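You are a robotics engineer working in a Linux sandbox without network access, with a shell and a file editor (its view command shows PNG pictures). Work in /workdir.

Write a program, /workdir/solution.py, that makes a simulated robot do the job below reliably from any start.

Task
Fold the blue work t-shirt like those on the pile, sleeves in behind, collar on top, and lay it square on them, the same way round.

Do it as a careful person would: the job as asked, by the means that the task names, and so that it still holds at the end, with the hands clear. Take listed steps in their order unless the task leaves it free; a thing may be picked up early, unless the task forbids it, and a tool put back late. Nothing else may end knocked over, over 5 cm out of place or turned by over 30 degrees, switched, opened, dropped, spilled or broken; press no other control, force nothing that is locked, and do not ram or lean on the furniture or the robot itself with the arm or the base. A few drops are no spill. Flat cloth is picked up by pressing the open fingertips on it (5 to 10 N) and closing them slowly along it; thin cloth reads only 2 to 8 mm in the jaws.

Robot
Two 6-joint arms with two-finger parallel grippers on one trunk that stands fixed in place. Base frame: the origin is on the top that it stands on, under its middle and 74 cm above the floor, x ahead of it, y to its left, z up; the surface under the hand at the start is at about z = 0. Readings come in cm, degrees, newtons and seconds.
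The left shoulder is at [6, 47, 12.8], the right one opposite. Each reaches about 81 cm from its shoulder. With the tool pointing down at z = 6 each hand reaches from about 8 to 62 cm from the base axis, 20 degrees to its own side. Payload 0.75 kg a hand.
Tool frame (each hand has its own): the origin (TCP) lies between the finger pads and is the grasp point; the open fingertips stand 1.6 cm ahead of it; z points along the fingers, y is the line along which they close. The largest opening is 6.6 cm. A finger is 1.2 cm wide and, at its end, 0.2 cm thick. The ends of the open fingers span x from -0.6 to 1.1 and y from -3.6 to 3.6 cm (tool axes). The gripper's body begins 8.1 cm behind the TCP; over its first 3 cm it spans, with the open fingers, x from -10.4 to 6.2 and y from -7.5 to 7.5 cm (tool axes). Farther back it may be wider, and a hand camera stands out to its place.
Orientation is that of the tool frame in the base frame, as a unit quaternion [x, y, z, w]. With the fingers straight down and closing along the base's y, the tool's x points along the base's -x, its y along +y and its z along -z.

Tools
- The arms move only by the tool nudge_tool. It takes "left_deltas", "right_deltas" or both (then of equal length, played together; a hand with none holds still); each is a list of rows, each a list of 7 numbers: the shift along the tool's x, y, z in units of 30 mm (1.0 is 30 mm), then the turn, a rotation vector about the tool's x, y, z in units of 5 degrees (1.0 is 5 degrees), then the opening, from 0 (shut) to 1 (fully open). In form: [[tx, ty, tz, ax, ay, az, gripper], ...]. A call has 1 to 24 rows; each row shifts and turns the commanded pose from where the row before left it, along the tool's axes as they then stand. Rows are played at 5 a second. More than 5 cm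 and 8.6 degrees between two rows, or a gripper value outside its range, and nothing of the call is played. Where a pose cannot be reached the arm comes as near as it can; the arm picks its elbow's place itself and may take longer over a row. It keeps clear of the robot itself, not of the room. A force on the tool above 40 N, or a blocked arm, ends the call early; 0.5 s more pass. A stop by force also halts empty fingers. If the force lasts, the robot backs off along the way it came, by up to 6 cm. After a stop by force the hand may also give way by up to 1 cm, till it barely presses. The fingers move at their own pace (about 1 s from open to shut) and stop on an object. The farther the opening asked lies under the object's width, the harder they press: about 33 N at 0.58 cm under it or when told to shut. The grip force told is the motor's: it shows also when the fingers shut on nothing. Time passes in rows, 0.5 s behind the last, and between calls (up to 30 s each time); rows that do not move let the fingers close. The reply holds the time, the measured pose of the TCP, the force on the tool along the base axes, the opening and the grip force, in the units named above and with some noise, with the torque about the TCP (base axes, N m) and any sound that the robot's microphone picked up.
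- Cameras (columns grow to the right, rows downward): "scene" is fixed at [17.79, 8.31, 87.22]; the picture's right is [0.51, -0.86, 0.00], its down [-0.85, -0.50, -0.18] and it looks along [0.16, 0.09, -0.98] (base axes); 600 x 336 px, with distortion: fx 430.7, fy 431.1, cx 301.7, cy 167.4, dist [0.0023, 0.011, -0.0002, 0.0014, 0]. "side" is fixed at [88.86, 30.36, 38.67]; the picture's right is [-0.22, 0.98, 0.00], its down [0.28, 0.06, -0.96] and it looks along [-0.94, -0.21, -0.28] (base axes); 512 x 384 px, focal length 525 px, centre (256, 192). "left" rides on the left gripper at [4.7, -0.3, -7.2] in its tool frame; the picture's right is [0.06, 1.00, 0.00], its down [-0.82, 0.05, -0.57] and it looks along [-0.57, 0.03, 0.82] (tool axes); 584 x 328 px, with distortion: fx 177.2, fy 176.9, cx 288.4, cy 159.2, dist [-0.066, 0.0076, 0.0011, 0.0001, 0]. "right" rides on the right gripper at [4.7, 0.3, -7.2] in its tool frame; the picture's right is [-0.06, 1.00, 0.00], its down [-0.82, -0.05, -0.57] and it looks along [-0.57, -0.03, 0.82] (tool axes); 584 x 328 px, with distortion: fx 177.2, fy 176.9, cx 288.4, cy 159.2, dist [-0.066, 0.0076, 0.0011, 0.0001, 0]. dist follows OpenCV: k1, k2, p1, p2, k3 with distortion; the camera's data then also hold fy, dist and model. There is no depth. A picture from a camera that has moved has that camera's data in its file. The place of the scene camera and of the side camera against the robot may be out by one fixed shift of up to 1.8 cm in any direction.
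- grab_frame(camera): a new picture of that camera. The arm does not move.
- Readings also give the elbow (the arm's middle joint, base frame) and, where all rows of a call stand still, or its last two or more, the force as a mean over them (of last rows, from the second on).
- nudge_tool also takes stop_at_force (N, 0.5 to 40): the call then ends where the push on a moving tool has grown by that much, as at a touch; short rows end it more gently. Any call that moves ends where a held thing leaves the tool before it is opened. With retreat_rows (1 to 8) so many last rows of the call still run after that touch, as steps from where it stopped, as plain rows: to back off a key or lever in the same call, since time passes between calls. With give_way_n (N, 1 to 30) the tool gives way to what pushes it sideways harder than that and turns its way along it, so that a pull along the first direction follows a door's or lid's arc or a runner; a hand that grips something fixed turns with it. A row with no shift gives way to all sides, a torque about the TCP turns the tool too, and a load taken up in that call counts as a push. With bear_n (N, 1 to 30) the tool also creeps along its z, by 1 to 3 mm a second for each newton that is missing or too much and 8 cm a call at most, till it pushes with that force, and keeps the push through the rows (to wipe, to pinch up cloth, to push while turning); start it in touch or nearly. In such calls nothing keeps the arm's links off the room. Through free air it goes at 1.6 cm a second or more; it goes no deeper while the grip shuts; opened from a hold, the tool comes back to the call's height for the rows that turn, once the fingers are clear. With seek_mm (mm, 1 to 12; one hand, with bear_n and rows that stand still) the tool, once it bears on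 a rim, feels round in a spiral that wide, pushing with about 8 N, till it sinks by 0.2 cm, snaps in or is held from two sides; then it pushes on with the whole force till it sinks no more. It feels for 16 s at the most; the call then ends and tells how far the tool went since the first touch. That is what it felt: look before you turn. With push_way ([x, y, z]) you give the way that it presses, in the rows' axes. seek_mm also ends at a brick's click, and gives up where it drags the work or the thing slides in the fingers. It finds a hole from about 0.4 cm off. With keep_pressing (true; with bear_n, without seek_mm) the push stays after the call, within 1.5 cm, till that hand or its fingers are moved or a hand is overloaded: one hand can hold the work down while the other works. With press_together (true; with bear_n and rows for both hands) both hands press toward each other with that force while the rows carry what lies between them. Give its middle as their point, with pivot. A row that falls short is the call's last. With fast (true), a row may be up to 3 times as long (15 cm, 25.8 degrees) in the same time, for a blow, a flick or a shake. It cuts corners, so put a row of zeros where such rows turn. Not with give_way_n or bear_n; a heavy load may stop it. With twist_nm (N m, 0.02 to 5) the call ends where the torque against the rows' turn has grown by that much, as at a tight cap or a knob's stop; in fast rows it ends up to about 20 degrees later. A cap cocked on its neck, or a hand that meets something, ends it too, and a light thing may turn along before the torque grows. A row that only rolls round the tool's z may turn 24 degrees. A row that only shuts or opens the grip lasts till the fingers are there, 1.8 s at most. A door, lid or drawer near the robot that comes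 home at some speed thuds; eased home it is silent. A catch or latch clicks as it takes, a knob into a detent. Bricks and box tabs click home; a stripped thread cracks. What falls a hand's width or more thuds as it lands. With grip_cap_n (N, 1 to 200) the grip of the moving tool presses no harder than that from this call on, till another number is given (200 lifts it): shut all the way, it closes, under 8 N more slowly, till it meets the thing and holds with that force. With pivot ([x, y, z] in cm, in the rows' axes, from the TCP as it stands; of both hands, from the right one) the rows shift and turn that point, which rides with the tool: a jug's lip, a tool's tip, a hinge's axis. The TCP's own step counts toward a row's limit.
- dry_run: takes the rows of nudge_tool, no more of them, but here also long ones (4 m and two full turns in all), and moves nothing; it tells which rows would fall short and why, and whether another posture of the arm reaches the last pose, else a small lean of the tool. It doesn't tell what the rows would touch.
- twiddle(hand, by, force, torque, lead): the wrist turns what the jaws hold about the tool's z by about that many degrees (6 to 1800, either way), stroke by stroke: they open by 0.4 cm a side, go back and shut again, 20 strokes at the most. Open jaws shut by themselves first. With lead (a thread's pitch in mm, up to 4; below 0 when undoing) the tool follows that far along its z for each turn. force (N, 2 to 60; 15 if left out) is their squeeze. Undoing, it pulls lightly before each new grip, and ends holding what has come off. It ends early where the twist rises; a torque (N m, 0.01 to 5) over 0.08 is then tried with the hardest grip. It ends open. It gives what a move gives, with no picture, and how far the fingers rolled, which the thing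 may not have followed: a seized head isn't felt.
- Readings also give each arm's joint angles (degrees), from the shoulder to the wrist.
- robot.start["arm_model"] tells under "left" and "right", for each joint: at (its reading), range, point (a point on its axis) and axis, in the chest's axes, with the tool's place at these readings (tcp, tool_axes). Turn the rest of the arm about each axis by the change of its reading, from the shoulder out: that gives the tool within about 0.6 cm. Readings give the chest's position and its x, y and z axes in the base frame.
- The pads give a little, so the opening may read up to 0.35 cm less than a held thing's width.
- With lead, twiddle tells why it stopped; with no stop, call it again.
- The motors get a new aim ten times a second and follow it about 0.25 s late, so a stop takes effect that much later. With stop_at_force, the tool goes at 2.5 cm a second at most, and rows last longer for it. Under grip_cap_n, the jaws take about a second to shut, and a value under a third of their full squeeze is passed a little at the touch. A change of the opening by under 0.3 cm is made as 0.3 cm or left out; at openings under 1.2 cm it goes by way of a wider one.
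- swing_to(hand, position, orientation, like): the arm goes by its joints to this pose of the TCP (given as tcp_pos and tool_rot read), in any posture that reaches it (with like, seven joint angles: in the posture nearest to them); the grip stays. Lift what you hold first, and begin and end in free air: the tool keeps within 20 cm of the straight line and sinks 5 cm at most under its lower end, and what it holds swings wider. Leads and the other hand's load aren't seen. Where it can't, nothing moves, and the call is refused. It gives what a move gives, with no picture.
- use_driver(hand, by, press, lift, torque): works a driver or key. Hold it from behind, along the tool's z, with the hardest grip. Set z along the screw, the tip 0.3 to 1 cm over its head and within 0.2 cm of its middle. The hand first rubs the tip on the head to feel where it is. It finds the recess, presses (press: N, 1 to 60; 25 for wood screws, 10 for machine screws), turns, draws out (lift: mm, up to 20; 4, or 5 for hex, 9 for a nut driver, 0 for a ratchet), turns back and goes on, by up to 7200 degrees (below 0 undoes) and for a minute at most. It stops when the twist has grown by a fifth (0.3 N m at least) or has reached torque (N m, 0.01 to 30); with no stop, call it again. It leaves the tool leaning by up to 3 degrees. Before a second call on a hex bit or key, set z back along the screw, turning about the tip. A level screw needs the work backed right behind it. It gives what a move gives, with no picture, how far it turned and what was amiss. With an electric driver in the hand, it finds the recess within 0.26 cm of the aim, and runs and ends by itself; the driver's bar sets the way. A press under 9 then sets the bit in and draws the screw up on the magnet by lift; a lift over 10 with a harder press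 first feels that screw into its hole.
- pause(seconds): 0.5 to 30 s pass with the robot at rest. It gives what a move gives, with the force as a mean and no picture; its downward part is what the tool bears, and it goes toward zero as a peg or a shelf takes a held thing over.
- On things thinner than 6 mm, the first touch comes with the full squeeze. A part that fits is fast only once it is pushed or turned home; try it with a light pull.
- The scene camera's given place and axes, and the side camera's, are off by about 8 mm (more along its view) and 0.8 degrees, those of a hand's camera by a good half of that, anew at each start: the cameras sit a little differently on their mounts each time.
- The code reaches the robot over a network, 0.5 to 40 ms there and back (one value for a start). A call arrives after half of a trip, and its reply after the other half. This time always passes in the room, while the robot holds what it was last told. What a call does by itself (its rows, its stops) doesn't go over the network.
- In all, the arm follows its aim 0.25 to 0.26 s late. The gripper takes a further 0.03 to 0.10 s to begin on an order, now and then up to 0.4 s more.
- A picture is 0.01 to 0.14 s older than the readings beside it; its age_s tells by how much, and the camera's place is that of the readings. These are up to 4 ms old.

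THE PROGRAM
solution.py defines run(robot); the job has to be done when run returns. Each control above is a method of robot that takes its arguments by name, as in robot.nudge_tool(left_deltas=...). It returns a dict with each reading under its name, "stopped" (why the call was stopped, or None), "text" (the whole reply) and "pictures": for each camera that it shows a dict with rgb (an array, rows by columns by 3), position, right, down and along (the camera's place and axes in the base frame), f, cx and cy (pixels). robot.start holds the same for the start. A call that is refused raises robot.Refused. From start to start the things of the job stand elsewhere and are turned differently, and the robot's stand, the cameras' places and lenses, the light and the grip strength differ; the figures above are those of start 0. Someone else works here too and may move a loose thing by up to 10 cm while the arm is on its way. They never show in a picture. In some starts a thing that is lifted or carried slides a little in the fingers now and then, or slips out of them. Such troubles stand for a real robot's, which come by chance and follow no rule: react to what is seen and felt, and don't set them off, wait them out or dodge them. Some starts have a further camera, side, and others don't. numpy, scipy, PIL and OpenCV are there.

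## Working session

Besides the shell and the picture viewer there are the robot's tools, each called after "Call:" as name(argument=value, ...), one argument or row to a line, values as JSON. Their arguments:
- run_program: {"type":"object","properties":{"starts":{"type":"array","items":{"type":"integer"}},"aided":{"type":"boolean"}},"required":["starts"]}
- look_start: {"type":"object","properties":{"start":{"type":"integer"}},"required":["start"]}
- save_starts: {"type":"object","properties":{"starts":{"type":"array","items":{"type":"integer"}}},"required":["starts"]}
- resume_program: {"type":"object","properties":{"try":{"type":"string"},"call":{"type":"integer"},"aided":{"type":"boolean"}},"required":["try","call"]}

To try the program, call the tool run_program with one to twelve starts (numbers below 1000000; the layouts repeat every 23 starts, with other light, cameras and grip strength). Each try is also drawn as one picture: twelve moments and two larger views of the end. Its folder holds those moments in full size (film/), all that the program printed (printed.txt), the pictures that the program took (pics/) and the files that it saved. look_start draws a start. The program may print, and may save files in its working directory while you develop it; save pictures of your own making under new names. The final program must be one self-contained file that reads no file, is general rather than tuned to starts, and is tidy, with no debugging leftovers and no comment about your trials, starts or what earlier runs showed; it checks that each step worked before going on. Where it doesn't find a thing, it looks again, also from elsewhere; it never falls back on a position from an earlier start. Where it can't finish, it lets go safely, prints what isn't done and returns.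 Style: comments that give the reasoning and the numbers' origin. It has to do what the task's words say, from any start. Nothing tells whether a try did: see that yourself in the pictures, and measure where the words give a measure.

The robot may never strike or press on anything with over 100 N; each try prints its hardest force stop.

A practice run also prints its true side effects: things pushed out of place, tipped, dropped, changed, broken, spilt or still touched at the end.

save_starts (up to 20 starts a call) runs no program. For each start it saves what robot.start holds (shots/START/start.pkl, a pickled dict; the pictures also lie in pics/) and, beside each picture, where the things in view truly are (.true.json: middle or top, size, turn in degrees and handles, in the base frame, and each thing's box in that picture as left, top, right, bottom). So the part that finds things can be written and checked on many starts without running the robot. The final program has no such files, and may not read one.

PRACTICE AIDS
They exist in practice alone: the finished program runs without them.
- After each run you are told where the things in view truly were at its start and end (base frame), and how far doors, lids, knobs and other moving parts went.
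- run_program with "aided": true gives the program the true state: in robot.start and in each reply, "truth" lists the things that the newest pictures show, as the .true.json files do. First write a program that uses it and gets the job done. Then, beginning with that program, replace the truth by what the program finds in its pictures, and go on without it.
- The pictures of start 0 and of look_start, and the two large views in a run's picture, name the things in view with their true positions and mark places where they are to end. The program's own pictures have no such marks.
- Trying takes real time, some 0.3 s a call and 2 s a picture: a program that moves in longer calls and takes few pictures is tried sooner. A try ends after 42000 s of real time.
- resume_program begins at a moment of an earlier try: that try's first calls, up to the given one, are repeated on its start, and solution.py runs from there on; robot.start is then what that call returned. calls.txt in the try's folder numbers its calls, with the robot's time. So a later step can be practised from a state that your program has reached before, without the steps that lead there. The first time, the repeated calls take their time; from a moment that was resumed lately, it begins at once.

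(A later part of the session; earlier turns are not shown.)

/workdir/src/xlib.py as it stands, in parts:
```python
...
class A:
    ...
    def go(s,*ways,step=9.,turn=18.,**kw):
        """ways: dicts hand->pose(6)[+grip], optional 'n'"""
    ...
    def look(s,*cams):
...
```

View /workdir/out/t.png

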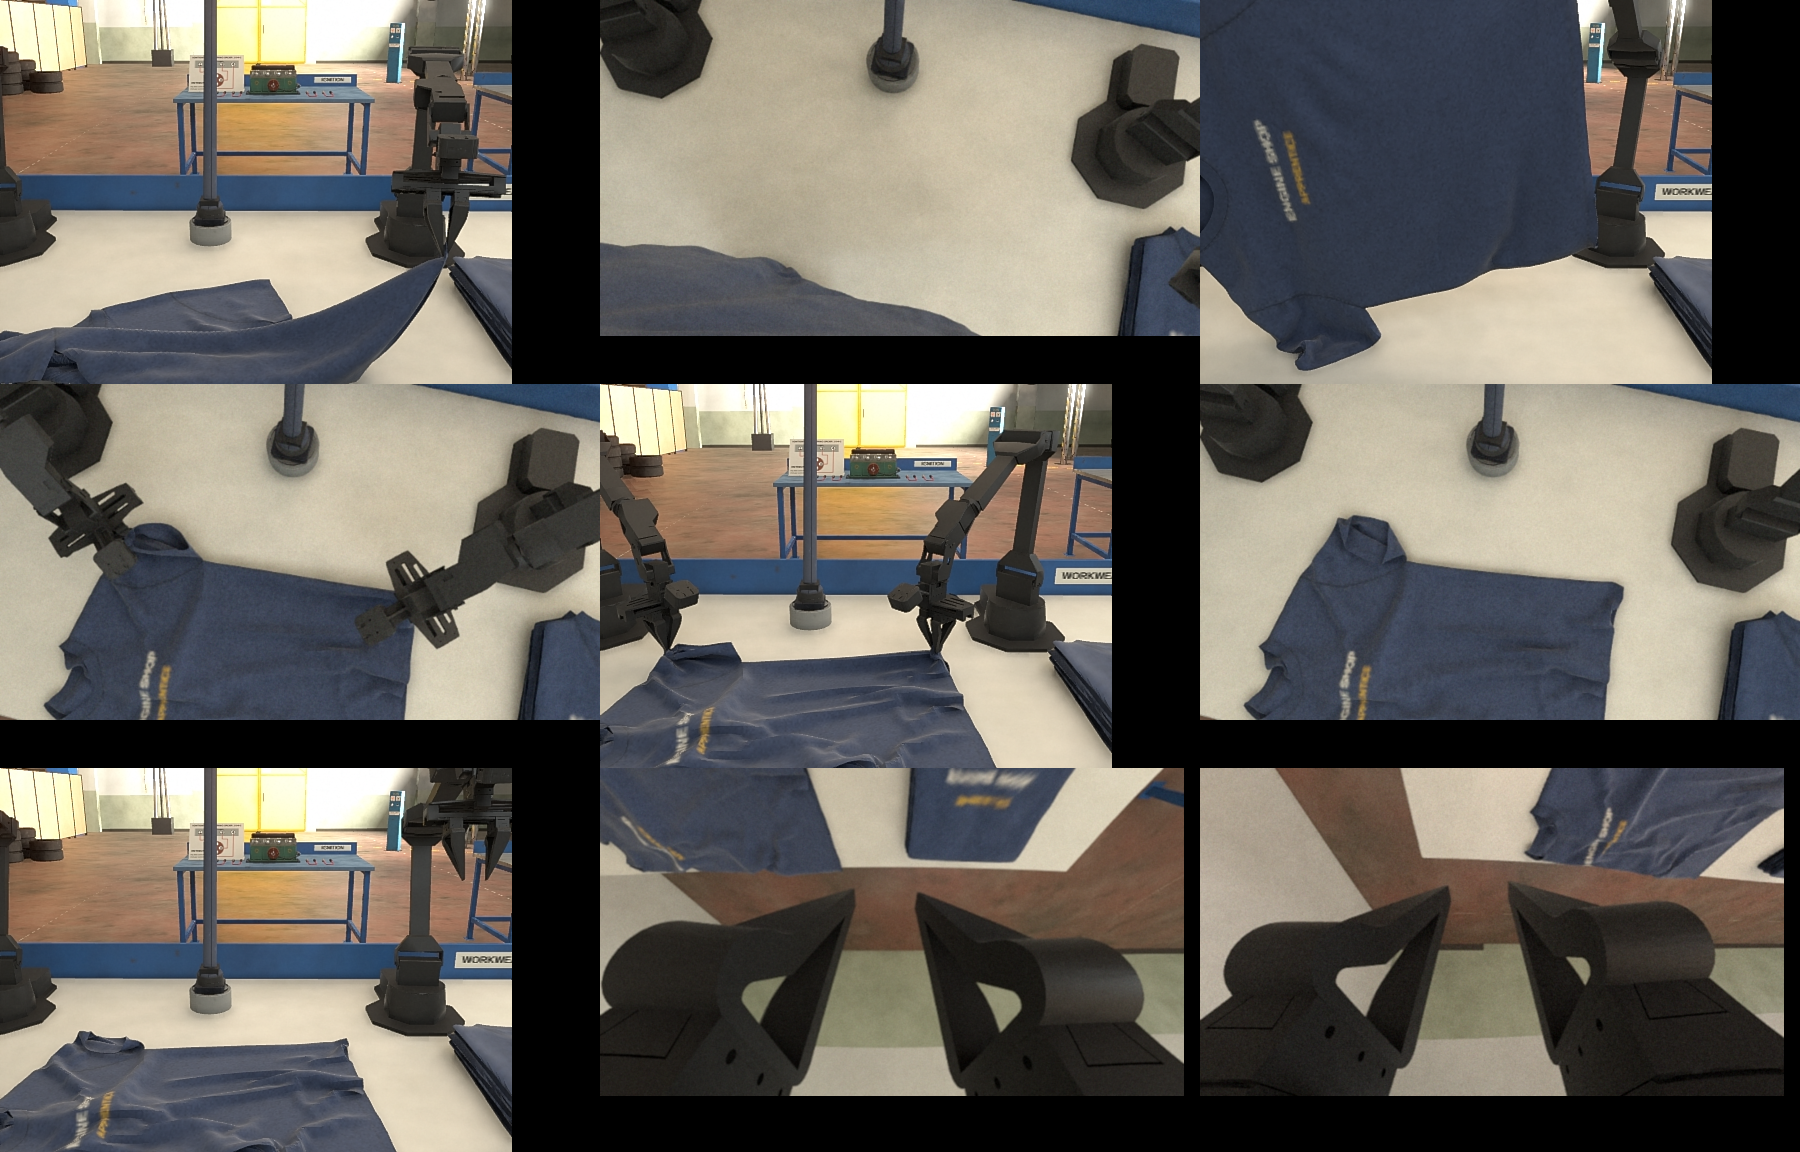

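```bash
cd /workdir; cat > tools/vw.py <<'E'
import json, numpy as np, cv2, glob
def load(f):
    p=json.load(open(f[:-4]+'.json')); p={k:(np.array(v) if isinstance(v,list) else v) for k,v in p.items()}
    p['rgb']=cv2.imread(f)[:,:,::-1].copy(); return p
def proj(p,P):
    R=np.array([p['right'],p['down'],p['along']]); q=(np.atleast_2d(P)-p['position'])@R.T
    x=q[:,0]/q[:,2];y=q[:,1]/q[:,2]; r=x*x+y*y
    d=p.get('dist',[0]*5); k=1+d[0]*r+d[1]*r*r
    o=np.c_[p['f']*x*k+p['cx'],p.get('fy',p['f'])*y*k+p['cy']]; o[(q[:,2]<1)|(r>6)]=-99
    return o
def plane(p,o,du,dv,nu,nv,s):
    g=np.mgrid[0:int(nv*s),0:int(nu*s)].astype(float)/s
    P=np.array(o)+g[1].reshape(-1,1)*du+g[0].reshape(-1,1)*dv
    px=proj(p,P).reshape(*g[0].shape,2).astype(np.float32)
    return cv2.remap(p['rgb'][:,:,::-1],px[...,0],px[...,1],cv2.INTER_CUBIC)
def top(p,x0=70,x1=0,y0=45,y1=-45,s=10,z=0.5,grid=10,gain=1.3):
    im=plane(p,[x0,y0,z],np.array([0,-1,0]),np.array([-1,0,0]),y0-y1,x0-x1,s)
    im=np.clip(im*gain,0,255).astype(np.uint8)
    if grid:
        for x in range(-30,90,grid):
            for y in range(-100,101,grid): cv2.circle(im,(int((y0-y)*s),int((x0-x)*s)),3 if x*y==0 else 1,(0,0,255),-1)
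    return im
def sheet(ims,n,fn):
    h=max(i.shape[0] for i in ims); w=max(i.shape[1] for i in ims)
    ims=[cv2.copyMakeBorder(x,0,h-x.shape[0],0,w-x.shape[1],0) for x in ims]
    while len(ims)%n: ims.append(ims[0]*0)
    cv2.imwrite(fn,np.vstack([np.hstack(ims[i:i+n]) for i in range(0,len(ims),n)]))
E
cd tools; python3 -c "
from vw import *
d='../runs/006_start16/pics/'
sc=sorted(glob.glob(d+'*scene.png')); sd=sorted(glob.glob(d+'*side.png'))
a=[top(load(sc[-1]),gain=1.8),top(load(sorted(glob.glob(d+'*right.png'))[-1]),gain=1.8)]
b=plane(load(sd[-3]),[43.5,-45,65],np.array([0,1,0]),np.array([0,0,-1]),90,70,10)
b=np.clip(b*2.,0,255).astype(np.uint8)
for i in range(0,900,100):
  for j in range(0,700,100): cv2.circle(b,(i,j),2,(0,0,255),-1)
import pickle
p=pickle.load(open('../shots/19/start.pkl','rb'))['pictures']['scene']
sheet(a+[b,top(p,55,5,5,-45,14,5.5,gain=1.8)],2,'../out/t.png')"
```

```text
(no output)
```

View /workdir/out/t.png

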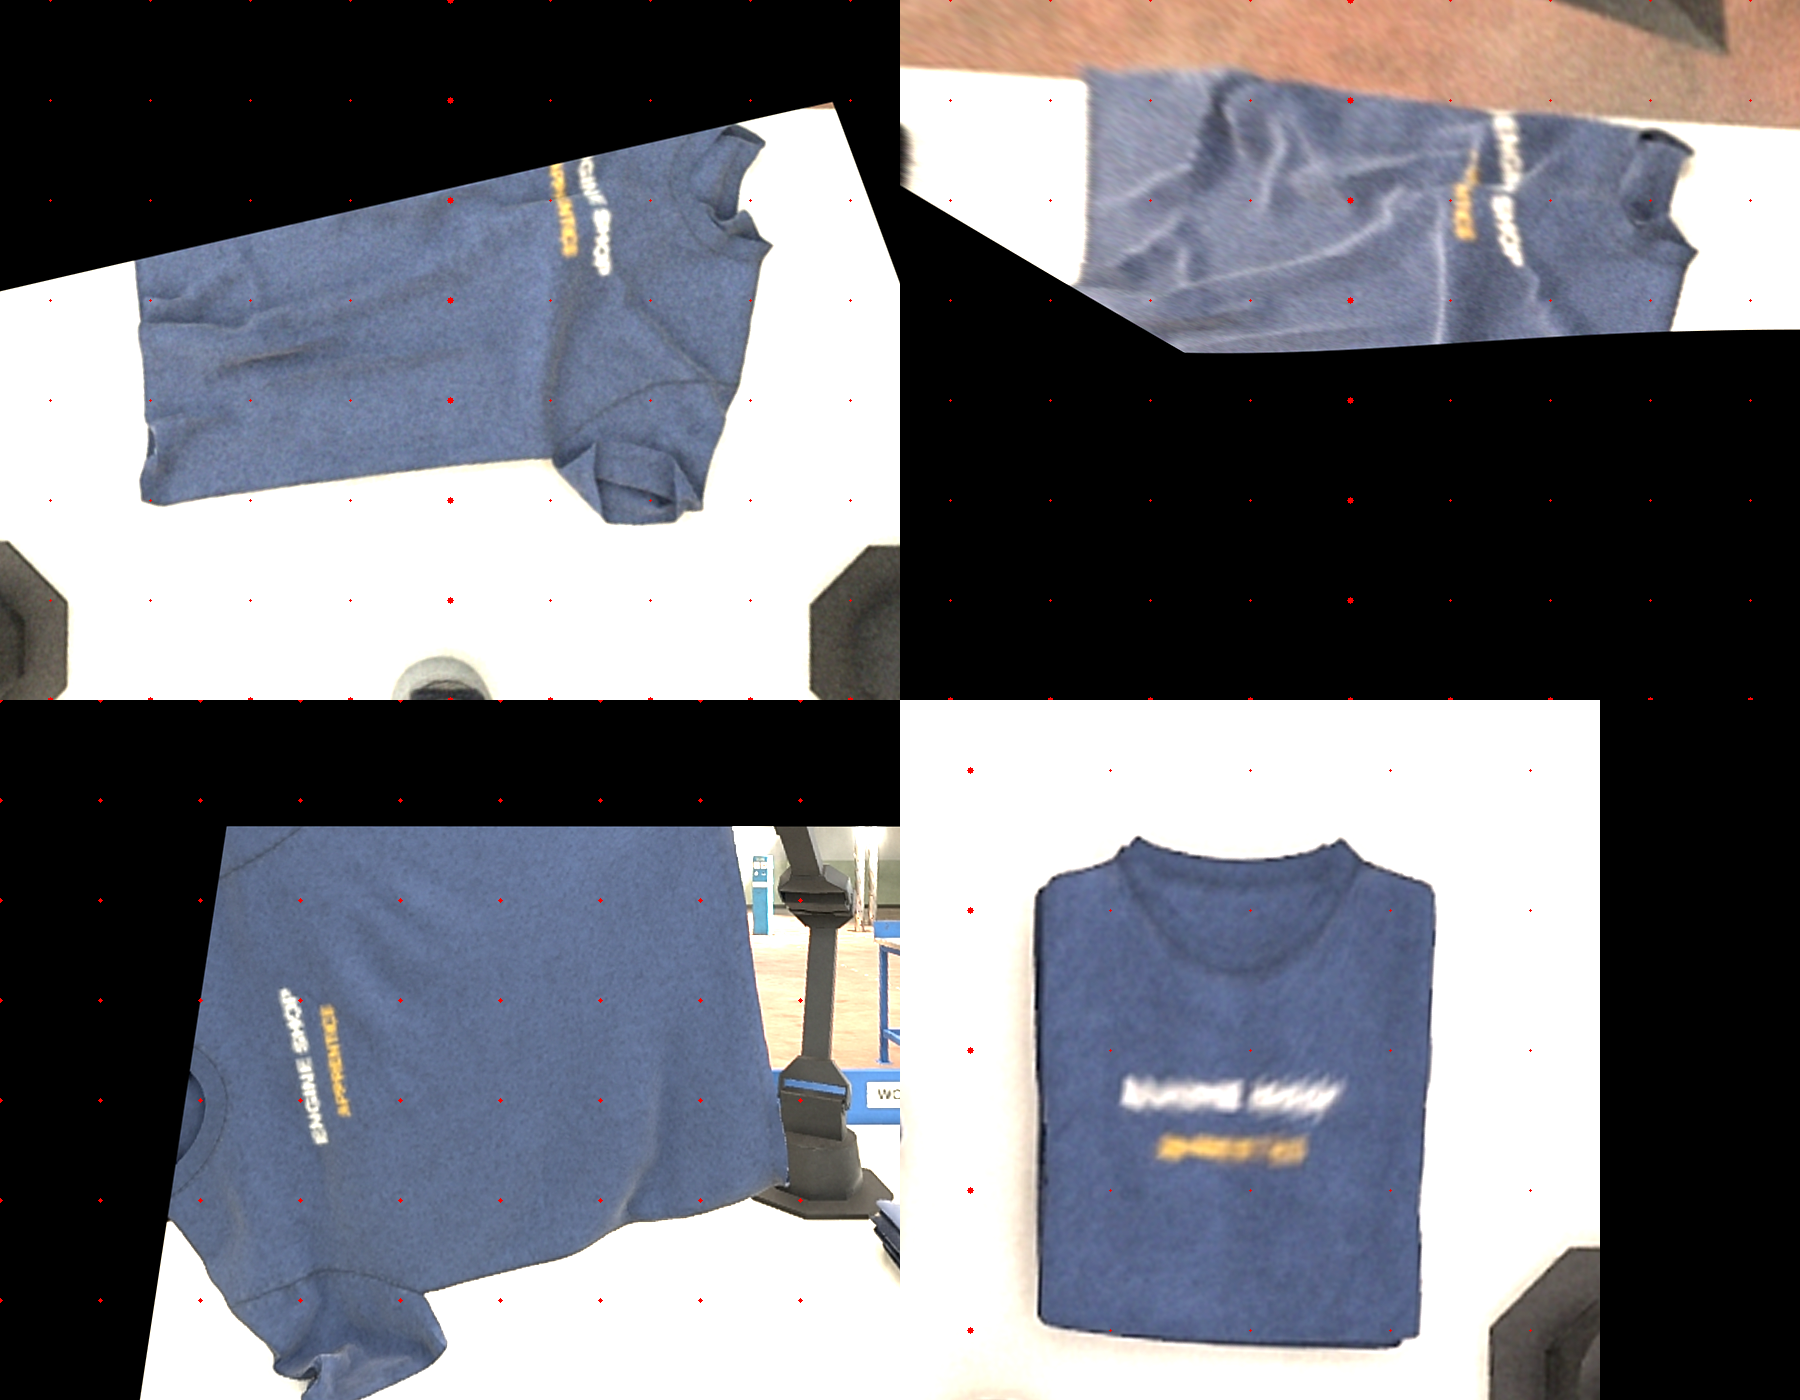

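```bash
cd /workdir; cat > solution.py <<'E'
import sys,os; sys.path.insert(0,'/workdir/src')
from xlib import *
L,R='left','right'
def run(robot):
    try: run_(robot)
    except Short: pass
def pol(h,a,r,z,t,roll,g=1):
    sg=1 if h==L else -1; a=a*sg
    return [6+r*np.cos(np.radians(a)),47*sg+r*np.sin(np.radians(a)),z,a,t,roll*sg,g]
def run_(robot):
    a=A(robot); out=[]
    a.go({h:[None,None,max(a.pose[h][2],30),'a'] for h in H})
    for q in [(0,22,50,28,0),(-45,22,50,28,0),(-45,34,38,0,0),(0,34,38,0,0),(0,30,38,-8,-60),(0,28,49,25,-160),(0,26,49,25,-80),(60,26,49,25,0)]:
        a.go({h:pol(h,*q) for h in H},step=12,turn=22)
        p=a.look(L,R,'scene'); out.append((q,p,{k:v for k,v in a.last.items() if k!='pictures'}))
    pickle.dump(out,open('survey.pkl','wb'))
E
```

```text
(no output)
```

Call:
run_program(
  starts=[0,2,3,4,6,7,8,9,14,15,16,21],
)

```text
start 0: the program crashed; ended at 1 s after 2 calls; force stops 0; side effects: none; picture: runs/007_start0/film.png
truly, at the start (base frame, cm): blue work t-shirt middle [41.1, 7.0, 4.4], its own corners (two of the hem, then the upper outer ends) [[38.7, 0.5, 0.1], [48.7, 18.9, 0.8], [49.0, 8.7, 0.1], [46.2, 5.9, 0.1]], the middle of its top edge [50.9, 9.6, 0.1], 14% lying open; folded blue t-shirt middle [36.8, 60.7, 4.9], turned 93.0 degrees; folded blue t-shirt middle [35.8, 59.5, 2.9], turned 94.0 degrees; folded blue t-shirt middle [36.2, 60.4, 0.9], turned 92.0 degrees
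truly, at the end (base frame, cm): blue work t-shirt middle [41.1, 7.0, 4.4], its own corners (two of the hem, then the upper outer ends) [[38.7, 0.5, 0.1], [48.7, 18.9, 0.8], [49.0, 8.7, 0.1], [46.2, 5.9, 0.1]], the middle of its top edge [50.9, 9.6, 0.1], 14% lying open; folded blue t-shirt middle [36.8, 60.7, 4.9], turned 93.0 degrees; folded blue t-shirt middle [35.8, 59.5, 2.9], turned 94.0 degrees; folded blue t-shirt middle [36.2, 60.4, 0.9], turned 92.0 degrees
Traceback (most recent call last):
  File "solution.py", line 5, in run
    try: run_(robot)
         ~~~~^^^^^^^
  File "solution.py", line 14, in run_
    a.go({h:pol(h,*q) for h in H},step=12,turn=22)
    ~~~~^^^^^^^^^^^^^^^^^^^^^^^^^^^^^^^^^^^^^^^^^^
  File "/workdir/src/xlib.py", line 82, in go
    s.play(paths,**kw)
    ~~~~~~^^^^^^^^^^^^
  File "/workdir/src/xlib.py", line 56, in play
    s.last=s.r.nudge_tool(**{h+'_deltas':r[i:i+24] for h,r in rows.items()},**kw)
           ~~~~~~~~~~~~~~^^^^^^^^^^^^^^^^^^^^^^^^^^^^^^^^^^^^^^^^^^^^^^^^^^^^^^^^
Refused: row 4 steps farther than a row can; nothing moved

start 2: the program ran to its end; ended at 11 s after 33 calls; force stops 0; side effects: none; picture: runs/007_start2/film.png
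truly, at the start (base frame, cm): blue work t-shirt middle [21.3, 22.8, 4.4], its own corners (two of the hem, then the upper outer ends) [[23.9, 29.3, 0.1], [13.4, 11.1, 0.9], [13.3, 21.4, 0.1], [16.2, 24.1, 0.1]], the middle of its top edge [11.5, 20.5, 0.1], 14% lying open; folded blue t-shirt middle [30.1, -15.1, 4.9], turned -106.0 degrees; folded blue t-shirt middle [31.2, -14.7, 2.9], turned -105.0 degrees; folded blue t-shirt middle [30.5, -14.8, 0.9], turned -108.0 degrees
truly, at the end (base frame, cm): blue work t-shirt middle [21.3, 22.8, 4.4], its own corners (two of the hem, then the upper outer ends) [[23.9, 29.3, 0.1], [13.4, 11.1, 0.9], [13.3, 21.4, 0.1], [16.2, 24.1, 0.1]], the middle of its top edge [11.5, 20.5, 0.1], 14% lying open

start 3: the program ran to its end; ended at 12 s after 33 calls; force stops 0; side effects: none; picture: runs/007_start3/film.png
truly, at the start (base frame, cm): blue work t-shirt middle [23.5, 16.2, 4.4], its own corners (two of the hem, then the upper outer ends) [[25.0, 23.0, 0.1], [17.5, 3.4, 0.9], [15.8, 13.5, 0.1], [18.2, 16.6, 0.1]], the middle of its top edge [14.2, 12.4, 0.1], 14% lying open; folded blue t-shirt middle [31.0, -23.1, 4.9], turned -101.0 degrees; folded blue t-shirt middle [32.1, -23.2, 2.9], turned -100.0 degrees; folded blue t-shirt middle [31.4, -23.4, 0.9], turned -102.0 degrees
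truly, at the end (base frame, cm): blue work t-shirt middle [23.5, 16.2, 4.4], its own corners (two of the hem, then the upper outer ends) [[25.0, 23.0, 0.1], [17.5, 3.4, 0.9], [15.8, 13.5, 0.1], [18.2, 16.6, 0.1]], the middle of its top edge [14.2, 12.4, 0.1], 14% lying open

start 4: the program ran to its end; ended at 12 s after 33 calls; force stops 0; side effects: none; picture: runs/007_start4/film.png
truly, at the start (base frame, cm): blue work t-shirt middle [40.3, 4.9, 4.4], its own corners (two of the hem, then the upper outer ends) [[41.0, -2.0, 0.1], [41.9, 18.9, 0.8], [46.7, 9.9, 0.1], [45.4, 6.1, 0.1]], the middle of its top edge [48.0, 11.4, 0.1], 14% lying open; folded blue t-shirt middle [37.0, 54.0, 4.9], turned 95.0 degrees; folded blue t-shirt middle [36.0, 52.6, 2.9], turned 96.0 degrees
truly, at the end (base frame, cm): blue work t-shirt middle [40.3, 4.9, 4.4], its own corners (two of the hem, then the upper outer ends) [[41.0, -2.0, 0.1], [41.9, 18.9, 0.8], [46.7, 9.9, 0.1], [45.4, 6.1, 0.1]], the middle of its top edge [48.0, 11.4, 0.1], 14% lying open

start 6: the program ran to its end; ended at 13 s after 33 calls; force stops 0; side effects: none; picture: runs/007_start6/film.png
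truly, at the start (base frame, cm): blue work t-shirt middle [27.3, 21.1, 4.4], its own corners (two of the hem, then the upper outer ends) [[23.9, 15.0, 0.1], [36.7, 31.7, 0.8], [35.4, 21.5, 0.1], [32.2, 19.2, 0.1]], the middle of its top edge [37.3, 22.1, 0.1], 14% lying open
truly, at the end (base frame, cm): blue work t-shirt middle [27.3, 21.1, 4.4], its own corners (two of the hem, then the upper outer ends) [[23.9, 15.0, 0.1], [36.7, 31.7, 0.8], [35.4, 21.5, 0.1], [32.2, 19.2, 0.1]], the middle of its top edge [37.3, 22.1, 0.1], 14% lying open

start 7: the program ran to its end; ended at 12 s after 33 calls; force stops 0; side effects: none; picture: runs/007_start7/film.png
truly, at the start (base frame, cm): blue work t-shirt middle [35.7, -14.6, 4.4], its own corners (two of the hem, then the upper outer ends) [[37.1, -21.4, 0.1], [35.9, -0.4, 0.8], [41.6, -9.0, 0.1], [40.7, -12.8, 0.1]], the middle of its top edge [42.7, -7.3, 0.1], 14% lying open; folded blue t-shirt middle [35.5, 34.5, 4.9], turned 102.0 degrees; folded blue t-shirt middle [34.7, 33.7, 2.9], turned 103.0 degrees; folded blue t-shirt middle [35.1, 34.1, 0.9], turned 100.0 degrees
truly, at the end (base frame, cm): blue work t-shirt middle [35.7, -14.6, 4.4], its own corners (two of the hem, then the upper outer ends) [[37.1, -21.4, 0.1], [35.9, -0.4, 0.8], [41.6, -9.0, 0.1], [40.7, -12.8, 0.1]], the middle of its top edge [42.7, -7.3, 0.1], 14% lying open

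start 8: the program ran to its end; ended at 12 s after 33 calls; force stops 0; side effects: none; picture: runs/007_start8/film.png
truly, at the start (base frame, cm): blue work t-shirt middle [28.5, -20.9, 4.4], its own corners (two of the hem, then the upper outer ends) [[26.8, -27.7, 0.1], [34.8, -8.3, 0.9], [36.2, -18.4, 0.1], [33.8, -21.5, 0.1]], the middle of its top edge [37.9, -17.4, 0.1], 14% lying open; folded blue t-shirt middle [28.7, 15.9, 4.9], turned 82.0 degrees; folded blue t-shirt middle [27.5, 16.1, 2.9], turned 83.0 degrees; folded blue t-shirt middle [28.2, 16.6, 0.9], turned 81.0 degrees
truly, at the end (base frame, cm): blue work t-shirt middle [28.5, -20.9, 4.4], its own corners (two of the hem, then the upper outer ends) [[26.8, -27.7, 0.1], [34.8, -8.3, 0.9], [36.2, -18.4, 0.1], [33.8, -21.5, 0.1]], the middle of its top edge [37.9, -17.4, 0.1], 14% lying open

start 9: the program ran to its end; ended at 12 s after 33 calls; force stops 0; side effects: none; picture: runs/007_start9/film.png
truly, at the start (base frame, cm): blue work t-shirt middle [36.6, -12.4, 4.4], its own corners (two of the hem, then the upper outer ends) [[37.0, -19.4, 0.1], [39.0, 1.5, 0.8], [43.3, -7.8, 0.1], [41.8, -11.5, 0.1]], the middle of its top edge [44.7, -6.3, 0.1], 14% lying open; folded blue t-shirt middle [30.0, 20.6, 4.9], turned 73.0 degrees; folded blue t-shirt middle [28.9, 20.1, 2.9], turned 74.0 degrees; folded blue t-shirt middle [29.7, 20.3, 0.9], turned 72.0 degrees
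truly, at the end (base frame, cm): blue work t-shirt middle [36.6, -12.4, 4.4], its own corners (two of the hem, then the upper outer ends) [[37.0, -19.4, 0.1], [39.0, 1.5, 0.8], [43.3, -7.8, 0.1], [41.8, -11.5, 0.1]], the middle of its top edge [44.7, -6.3, 0.1], 14% lying open

start 14: the program ran to its end; ended at 11 s after 33 calls; force stops 0; side effects: none; picture: runs/007_start14/film.png
truly, at the start (base frame, cm): blue work t-shirt middle [22.0, 23.3, 4.4], its own corners (two of the hem, then the upper outer ends) [[22.9, 30.2, 0.1], [17.1, 10.1, 0.8], [14.6, 20.0, 0.1], [16.7, 23.3, 0.1]], the middle of its top edge [13.0, 18.7, 0.1], 14% lying open; folded blue t-shirt middle [28.6, -18.3, 4.9], turned -93.0 degrees; folded blue t-shirt middle [29.8, -18.0, 2.9], turned -92.0 degrees; folded blue t-shirt middle [29.2, -18.9, 0.9], turned -95.0 degrees
truly, at the end (base frame, cm): blue work t-shirt middle [22.0, 23.3, 4.4], its own corners (two of the hem, then the upper outer ends) [[22.9, 30.2, 0.1], [17.1, 10.1, 0.8], [14.6, 20.0, 0.1], [16.7, 23.3, 0.1]], the middle of its top edge [13.0, 18.7, 0.1], 14% lying open

start 15: the program ran to its end; ended at 11 s after 33 calls; force stops 0; side effects: none; picture: runs/007_start15/film.png
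truly, at the start (base frame, cm): blue work t-shirt middle [36.2, -24.2, 4.4], its own corners (two of the hem, then the upper outer ends) [[37.8, -31.0, 0.1], [36.1, -10.0, 0.8], [42.0, -18.5, 0.1], [41.2, -22.3, 0.1]], the middle of its top edge [43.0, -16.8, 0.1], 14% lying open; folded blue t-shirt middle [30.6, 16.7, 4.9], turned 99.0 degrees; folded blue t-shirt middle [29.7, 15.5, 2.9], turned 100.0 degrees; folded blue t-shirt middle [30.1, 15.9, 0.9], turned 97.0 degrees
truly, at the end (base frame, cm): blue work t-shirt middle [36.2, -24.2, 4.4], its own corners (two of the hem, then the upper outer ends) [[37.8, -31.0, 0.1], [36.1, -10.0, 0.8], [42.0, -18.5, 0.1], [41.2, -22.3, 0.1]], the middle of its top edge [43.0, -16.8, 0.1], 14% lying open

start 16: the program crashed; ended at 1 s after 2 calls; force stops 0; side effects: none; picture: runs/007_start16/film.png
truly, at the start (base frame, cm): blue work t-shirt middle [35.9, 14.9, 4.4], its own corners (two of the hem, then the upper outer ends) [[36.8, 7.9, 0.1], [37.2, 28.9, 0.8], [42.2, 20.0, 0.1], [41.0, 16.2, 0.1]], the middle of its top edge [43.4, 21.6, 0.1], 14% lying open; folded blue t-shirt middle [36.4, 63.4, 4.9], turned 89.0 degrees; folded blue t-shirt middle [35.3, 62.7, 2.9], turned 91.0 degrees
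truly, at the end (base frame, cm): blue work t-shirt middle [35.9, 14.9, 4.4], its own corners (two of the hem, then the upper outer ends) [[36.8, 7.9, 0.1], [37.2, 28.9, 0.8], [42.2, 20.0, 0.1], [41.0, 16.2, 0.1]], the middle of its top edge [43.4, 21.6, 0.1], 14% lying open; folded blue t-shirt middle [36.4, 63.4, 4.9], turned 89.0 degrees; folded blue t-shirt middle [35.3, 62.7, 2.9], turned 91.0 degrees
Traceback (most recent call last):
  File "solution.py", line 5, in run
    try: run_(robot)
         ~~~~^^^^^^^
  File "solution.py", line 14, in run_
    a.go({h:pol(h,*q) for h in H},step=12,turn=22)
    ~~~~^^^^^^^^^^^^^^^^^^^^^^^^^^^^^^^^^^^^^^^^^^
  File "/workdir/src/xlib.py", line 82, in go
    s.play(paths,**kw)
    ~~~~~~^^^^^^^^^^^^
  File "/workdir/src/xlib.py", line 56, in play
    s.last=s.r.nudge_tool(**{h+'_deltas':r[i:i+24] for h,r in rows.items()},**kw)
           ~~~~~~~~~~~~~~^^^^^^^^^^^^^^^^^^^^^^^^^^^^^^^^^^^^^^^^^^^^^^^^^^^^^^^^
Refused: row 4 steps farther than a row can; nothing moved

start 21: the program crashed; ended at 1 s after 2 calls; force stops 0; side effects: none; picture: runs/007_start21/film.png
truly, at the start (base frame, cm): blue work t-shirt middle [29.8, 10.6, 4.4], its own corners (two of the hem, then the upper outer ends) [[27.1, 4.2, 0.1], [37.9, 22.2, 0.9], [37.8, 11.9, 0.1], [34.9, 9.3, 0.1]], the middle of its top edge [39.6, 12.7, 0.1], 14% lying open; folded blue t-shirt middle [35.9, 62.8, 4.9], turned 97.0 degrees
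truly, at the end (base frame, cm): blue work t-shirt middle [29.8, 10.6, 4.4], its own corners (two of the hem, then the upper outer ends) [[27.1, 4.2, 0.1], [37.9, 22.2, 0.9], [37.8, 11.9, 0.1], [34.9, 9.3, 0.1]], the middle of its top edge [39.6, 12.7, 0.1], 14% lying open
Traceback (most recent call last):
  File "solution.py", line 5, in run
    try: run_(robot)
         ~~~~^^^^^^^
  File "solution.py", line 14, in run_
    a.go({h:pol(h,*q) for h in H},step=12,turn=22)
    ~~~~^^^^^^^^^^^^^^^^^^^^^^^^^^^^^^^^^^^^^^^^^^
  File "/workdir/src/xlib.py", line 82, in go
    s.play(paths,**kw)
    ~~~~~~^^^^^^^^^^^^
  File "/workdir/src/xlib.py", line 56, in play
    s.last=s.r.nudge_tool(**{h+'_deltas':r[i:i+24] for h,r in rows.items()},**kw)
           ~~~~~~~~~~~~~~^^^^^^^^^^^^^^^^^^^^^^^^^^^^^^^^^^^^^^^^^^^^^^^^^^^^^^^^
Refused: row 4 steps farther than a row can; nothing moved
```

```bash
cd /workdir; ls; ls runs | tail -30; cat src/xlib.py; cat tools/vw.py; cat tools/lg.py; cat solution.py
```

```text
out
pics
runs
shots
solution.py
src
start0
tools
003_start13
004_start12
004_start13
004_start17
004_start20
005_start0
005_start16
005_start21
005_start23
005_start4
005_start6
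006_start0
006_start16
006_start21
006_start23
006_start4
006_start6
007_start0
007_start14
007_start15
007_start16
007_start2
007_start21
007_start3
007_start4
007_start6
007_start7
007_start8
007_start9
"""experiment helpers"""
import time, os, pickle, numpy as np, cv2
from scipy.spatial.transform import Rotation as Rot
H=('left','right')
SH={'left':np.array([6,47,12.8]),'right':np.array([6,-47,12.8])}
DOWN=Rot.from_quat([0,1,0,0])
def rot(yaw,tilt,roll=0.):
    return Rot.from_euler('ZY',[yaw,-tilt],degrees=True)*DOWN*Rot.from_euler('z',roll,degrees=True)
def az(h,p):
    d=np.array(p[:2])-SH[h][:2]; return float(np.degrees(np.arctan2(d[1],d[0])))
def ik(h,pose):
    R=rot(*pose[3:6]); w=np.array(pose[:3])-19.97*R.apply([0,0,1])-SH[h]
    a=np.arctan2(w[1],w[0]); r=np.hypot(w[0],w[1]); d=np.hypot(r,w[2]); L1,L2=30.58,30.0
    dd=min(d,L1+L2-1e-6)
    up=np.degrees(np.arctan2(r,w[2])-np.arccos((L1*L1+dd*dd-L2*L2)/(2*L1*dd)))
    bend=180-np.degrees(np.arccos((L1*L1+L2*L2-dd*dd)/(2*L1*L2)))
    F=rot(np.degrees(a),180-up-bend)
    j5,j6,j7=(F.inv()*R).as_euler('ZYZ',degrees=True)
    return np.array([np.degrees(a),up-11.23,bend+11.23,j5,j6,j7]),d
LOG=open('log.txt','a',buffering=1); TXT=open('text.txt','a',buffering=1)
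def print(*a): LOG.write(' '.join(map(str,a))+'\n')
class Short(Exception): pass
def lean(h,q):
    q=np.array(q,float); t0=q[4]; best=None
    for dt in sorted(np.arange(-70,100,1.),key=abs):
        q[4]=t0+dt; j,d=ik(h,q)
        if d<58.8 and 20<abs(j[4])<122 and abs(j[3])<90 and j[1]<68: return q
    print('  UNREACHABLE',h,q); raise Short()
class A:
    def __init__(s,robot,verbose=True):
        s.r=robot; s.last=robot.start; s.verbose=verbose; s.t0=time.time()
        s.pose={}; s.R={}
        for h in H: s.sync(h)
        s.g={h:1. if s.last[h+'_opening']>3 else 0. for h in H}
        s.truth=robot.start.get('truth')
    def sync(s,h):
        R=Rot.from_quat(s.last[h+'_tool_rot']); s.R[h]=R
        z=R.apply([0,0,1]); y=R.apply([0,1,0])
        tilt=np.degrees(np.arccos(-z[2]))
        if tilt<8: yaw=np.degrees(np.arctan2(-y[0],y[1])); tilt=0;roll=0
        else:
            yaw=np.degrees(np.arctan2(z[1],z[0])); roll=np.degrees((rot(yaw,tilt).inv()*R).as_rotvec()[2])
        s.pose[h]=np.array([*s.last[h+'_tcp_pos'],yaw,tilt,roll])
    def play(s,paths,**kw):
        n=max(len(p) for p in paths.values()); rows={}; fast=False
        for h,p in paths.items():
            p=list(p)+[p[-1]]*(n-len(p)); rows[h]=[]
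            for q in p:
                R=rot(*q[3:6]); d=s.R[h].inv().apply(q[:3]-s.pose[h][:3]); rv=np.degrees((s.R[h].inv()*R).as_rotvec())
                fast|=np.linalg.norm(d)>4.95 or np.linalg.norm(rv)>8.5
                rows[h].append([float(v) for v in (*(d/3),*(rv/5),q[6])]); s.R[h]=R; s.pose[h]=np.array(q[:6]); s.g[h]=q[6]
                if ik(h,q)[1]>60.5: print('  far!',h,np.round(q,1))
        if fast: kw['fast']=True
        for i in range(0,n,24):
            t=time.time()
            s.last=s.r.nudge_tool(**{h+'_deltas':r[i:i+24] for h,r in rows.items()},**kw)
            L=s.last; TXT.write(L['text']+'\n\n')
            print(f"t={L['time']} wall={time.time()-t:.0f}/{time.time()-s.t0:.0f} n={n} {kw} stop={L['stopped']}")
            for h in rows: print('   ',h,np.round(s.pose[h],1).tolist(),'err',np.round(L[h+'_tcp_pos']-s.pose[h][:3],2).tolist(),np.round(np.degrees((Rot.from_quat(L[h+'_tool_rot'])*s.R[h].inv()).as_rotvec()),1).tolist(),'F',L[h+'_contact_force'],L.get(h+'_mean force',''),'open',L[h+'_opening'])
            ex=[l for l in L['text'].split('\n') if not l.startswith(('left','right','time','chest'))]
            if ex: print('    >>',ex)
            if L['stopped'] or 'out of reach' in L['text']:
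                print(L['text'][-400:]); raise Short()
    def go(s,*ways,step=9.,turn=18.,**kw):
        """ways: dicts hand->pose(6)[+grip], optional 'n'"""
        hs=[h for h in H if any(h in w for w in ways)]
        cur={h:np.r_[s.pose[h],s.g[h]] for h in hs}; paths={h:[] for h in hs}
        for w in ways:
            nx={}
            for h in hs:
                q=cur[h].copy()
                for i,v in enumerate(w.get(h,[])):
                    if v is not None: q[i]=az(h,q) if isinstance(v,str) else v
                nx[h]=lean(h,q)
            n=w.get('n') or int(np.ceil(max(1,*[max(np.linalg.norm((nx[h]-cur[h])[:3])/step,np.linalg.norm((nx[h]-cur[h])[3:6])/turn) for h in hs])))
            for h in hs:
                for i in range(n):
                    q=cur[h]+(nx[h]-cur[h])*(i+1)/n
                    o0,o1=cur[h][3]-az(h,cur[h]),nx[h][3]-az(h,nx[h]); q[3]=az(h,q)+o0+(o1-o0)*(i+1)/n
                    paths[h].append(lean(h,q))
            cur=nx
        s.play(paths,**kw)
    def grip(s,g,hands,n=1,**kw):
        s.go({**{h:[None]*6+[g] for h in hands},'n':n},**kw)
    def look(s,*cams):
        out={}
        for c in cams:
            r=s.r.grab_frame(camera=c); out[c]=r['pictures'][c]
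            for t in r.get('truth',[]):
                if t['name'].startswith('blue'): s.tee=t
        if hasattr(s,'tee'): print('  tee',{k:v for k,v in s.tee.items() if k not in('name','corners')})
        return out

    def pinch(s,pts,g=.55,z=0.,rolls={},deep=0.6):
        s.go({h:[p[0],p[1],z+10,'a',0,rolls.get(h,0),g] for h,p in pts.items()},{h:[p[0],p[1],z+3.5,'a',0] for h,p in pts.items()},{**{h:[None,None,z+1.6-deep] for h in pts},'n':2},
             *[{**{h:[None]*6+[gg] for h in pts},'n':1} for gg in (g,g*.75,g*.5,g*.25,0,0,0)])
    def drop(s,hs,g=.5,up=12):
        s.go({**{h:[None,None,s.pose[h][2]+.1,None,None,None,g] for h in hs},'n':1},{**{h:[None,None,s.pose[h][2]+.5] for h in hs},'n':3},{h:[None,None,s.pose[h][2]+up] for h in hs},step=5)
import json, numpy as np, cv2, glob
def load(f):
    p=json.load(open(f[:-4]+'.json')); p={k:(np.array(v) if isinstance(v,list) else v) for k,v in p.items()}
    p['rgb']=cv2.imread(f)[:,:,::-1].copy(); return p
def proj(p,P):
    R=np.array([p['right'],p['down'],p['along']]); q=(np.atleast_2d(P)-p['position'])@R.T
    x=q[:,0]/q[:,2];y=q[:,1]/q[:,2]; r=x*x+y*y
    d=p.get('dist',[0]*5); k=1+d[0]*r+d[1]*r*r
    o=np.c_[p['f']*x*k+p['cx'],p.get('fy',p['f'])*y*k+p['cy']]; o[(q[:,2]<1)|(r>6)]=-99
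    return o
def plane(p,o,du,dv,nu,nv,s):
    g=np.mgrid[0:int(nv*s),0:int(nu*s)].astype(float)/s
    P=np.array(o)+g[1].reshape(-1,1)*du+g[0].reshape(-1,1)*dv
    px=proj(p,P).reshape(*g[0].shape,2).astype(np.float32)
    return cv2.remap(p['rgb'][:,:,::-1],px[...,0],px[...,1],cv2.INTER_CUBIC)
def top(p,x0=70,x1=0,y0=45,y1=-45,s=10,z=0.5,grid=10,gain=1.3):
    im=plane(p,[x0,y0,z],np.array([0,-1,0]),np.array([-1,0,0]),y0-y1,x0-x1,s)
    im=np.clip(im*gain,0,255).astype(np.uint8)
    if grid:
        for x in range(-30,90,grid):
            for y in range(-100,101,grid): cv2.circle(im,(int((y0-y)*s),int((x0-x)*s)),3 if x*y==0 else 1,(0,0,255),-1)
    return im
def sheet(ims,n,fn):
    h=max(i.shape[0] for i in ims); w=max(i.shape[1] for i in ims)
    ims=[cv2.copyMakeBorder(x,0,h-x.shape[0],0,w-x.shape[1],0) for x in ims]
    while len(ims)%n: ims.append(ims[0]*0)
    cv2.imwrite(fn,np.vstack([np.hstack(ims[i:i+n]) for i in range(0,len(ims),n)]))
import sys,re
for l in open(sys.argv[1]):
    l=l.rstrip()
    l=re.sub(r"\[[-\d., ]+\] F"," F",l); l=l.replace("'","").replace(', ',',').replace('own_corners','oc').replace('{fast: True}','f')
    print(l[:int(sys.argv[2]) if len(sys.argv)>2 else 170])
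import sys,os; sys.path.insert(0,'/workdir/src')
from xlib import *
L,R='left','right'
def run(robot):
    try: run_(robot)
    except Short: pass
def pol(h,a,r,z,t,roll,g=1):
    sg=1 if h==L else -1; a=a*sg
    return [6+r*np.cos(np.radians(a)),47*sg+r*np.sin(np.radians(a)),z,a,t,roll*sg,g]
def run_(robot):
    a=A(robot); out=[]
    a.go({h:[None,None,max(a.pose[h][2],30),'a'] for h in H})
    for q in [(0,22,50,28,0),(-45,22,50,28,0),(-45,34,38,0,0),(0,34,38,0,0),(0,30,38,-8,-60),(0,28,49,25,-160),(0,26,49,25,-80),(60,26,49,25,0)]:
        a.go({h:pol(h,*q) for h in H},step=12,turn=22)
        p=a.look(L,R,'scene'); out.append((q,p,{k:v for k,v in a.last.items() if k!='pictures'}))
    pickle.dump(out,open('survey.pkl','wb'))
```

View /workdir/start0/pics/000_scene.png

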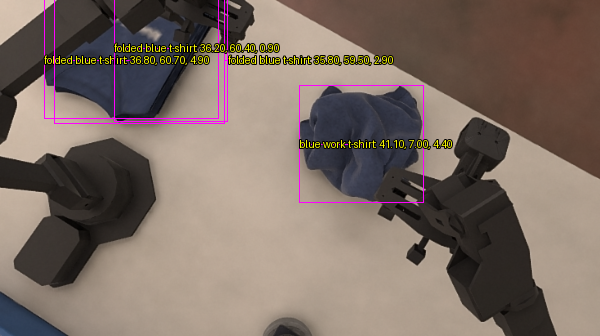

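```bash
cd /workdir; python -c "
import sys; sys.path.insert(0,'tools')
from vw import *
import pickle
ims=[]
for s in range(23):
    d=pickle.load(open(f'shots/{s}/start.pkl','rb'))
    im=d['pictures']['scene']['rgb'][:,:,::-1].copy()
    im=cv2.resize(im,(400,224)); cv2.putText(im,str(s),(5,20),0,.7,(0,0,255),2); ims.append(im)
sheet(ims,4,'out/a.png')
"; ls runs/006_start16 runs/006_start16/pics | head -80
```

```text
runs/006_start16:
calls.txt
film
film.png
log.txt
pics
printed.txt
solution.py
text.txt

runs/006_start16/pics:
000_left.json
000_left.png
000_right.json
000_right.png
000_scene.json
000_scene.png
000_side.json
000_side.png
001_scene.json
001_scene.png
008_scene.json
008_scene.png
009_side.json
009_side.png
013_scene.json
013_scene.png
014_side.json
014_side.png
016_scene.json
016_scene.png
017_side.json
017_side.png
020_scene.json
020_scene.png
021_side.json
021_side.png
025_scene.json
025_scene.png
026_side.json
026_side.png
028_scene.json
028_scene.png
029_side.json
029_side.png
032_scene.json
032_scene.png
033_side.json
033_side.png
034_left.json
034_left.png
035_right.json
035_right.png
```

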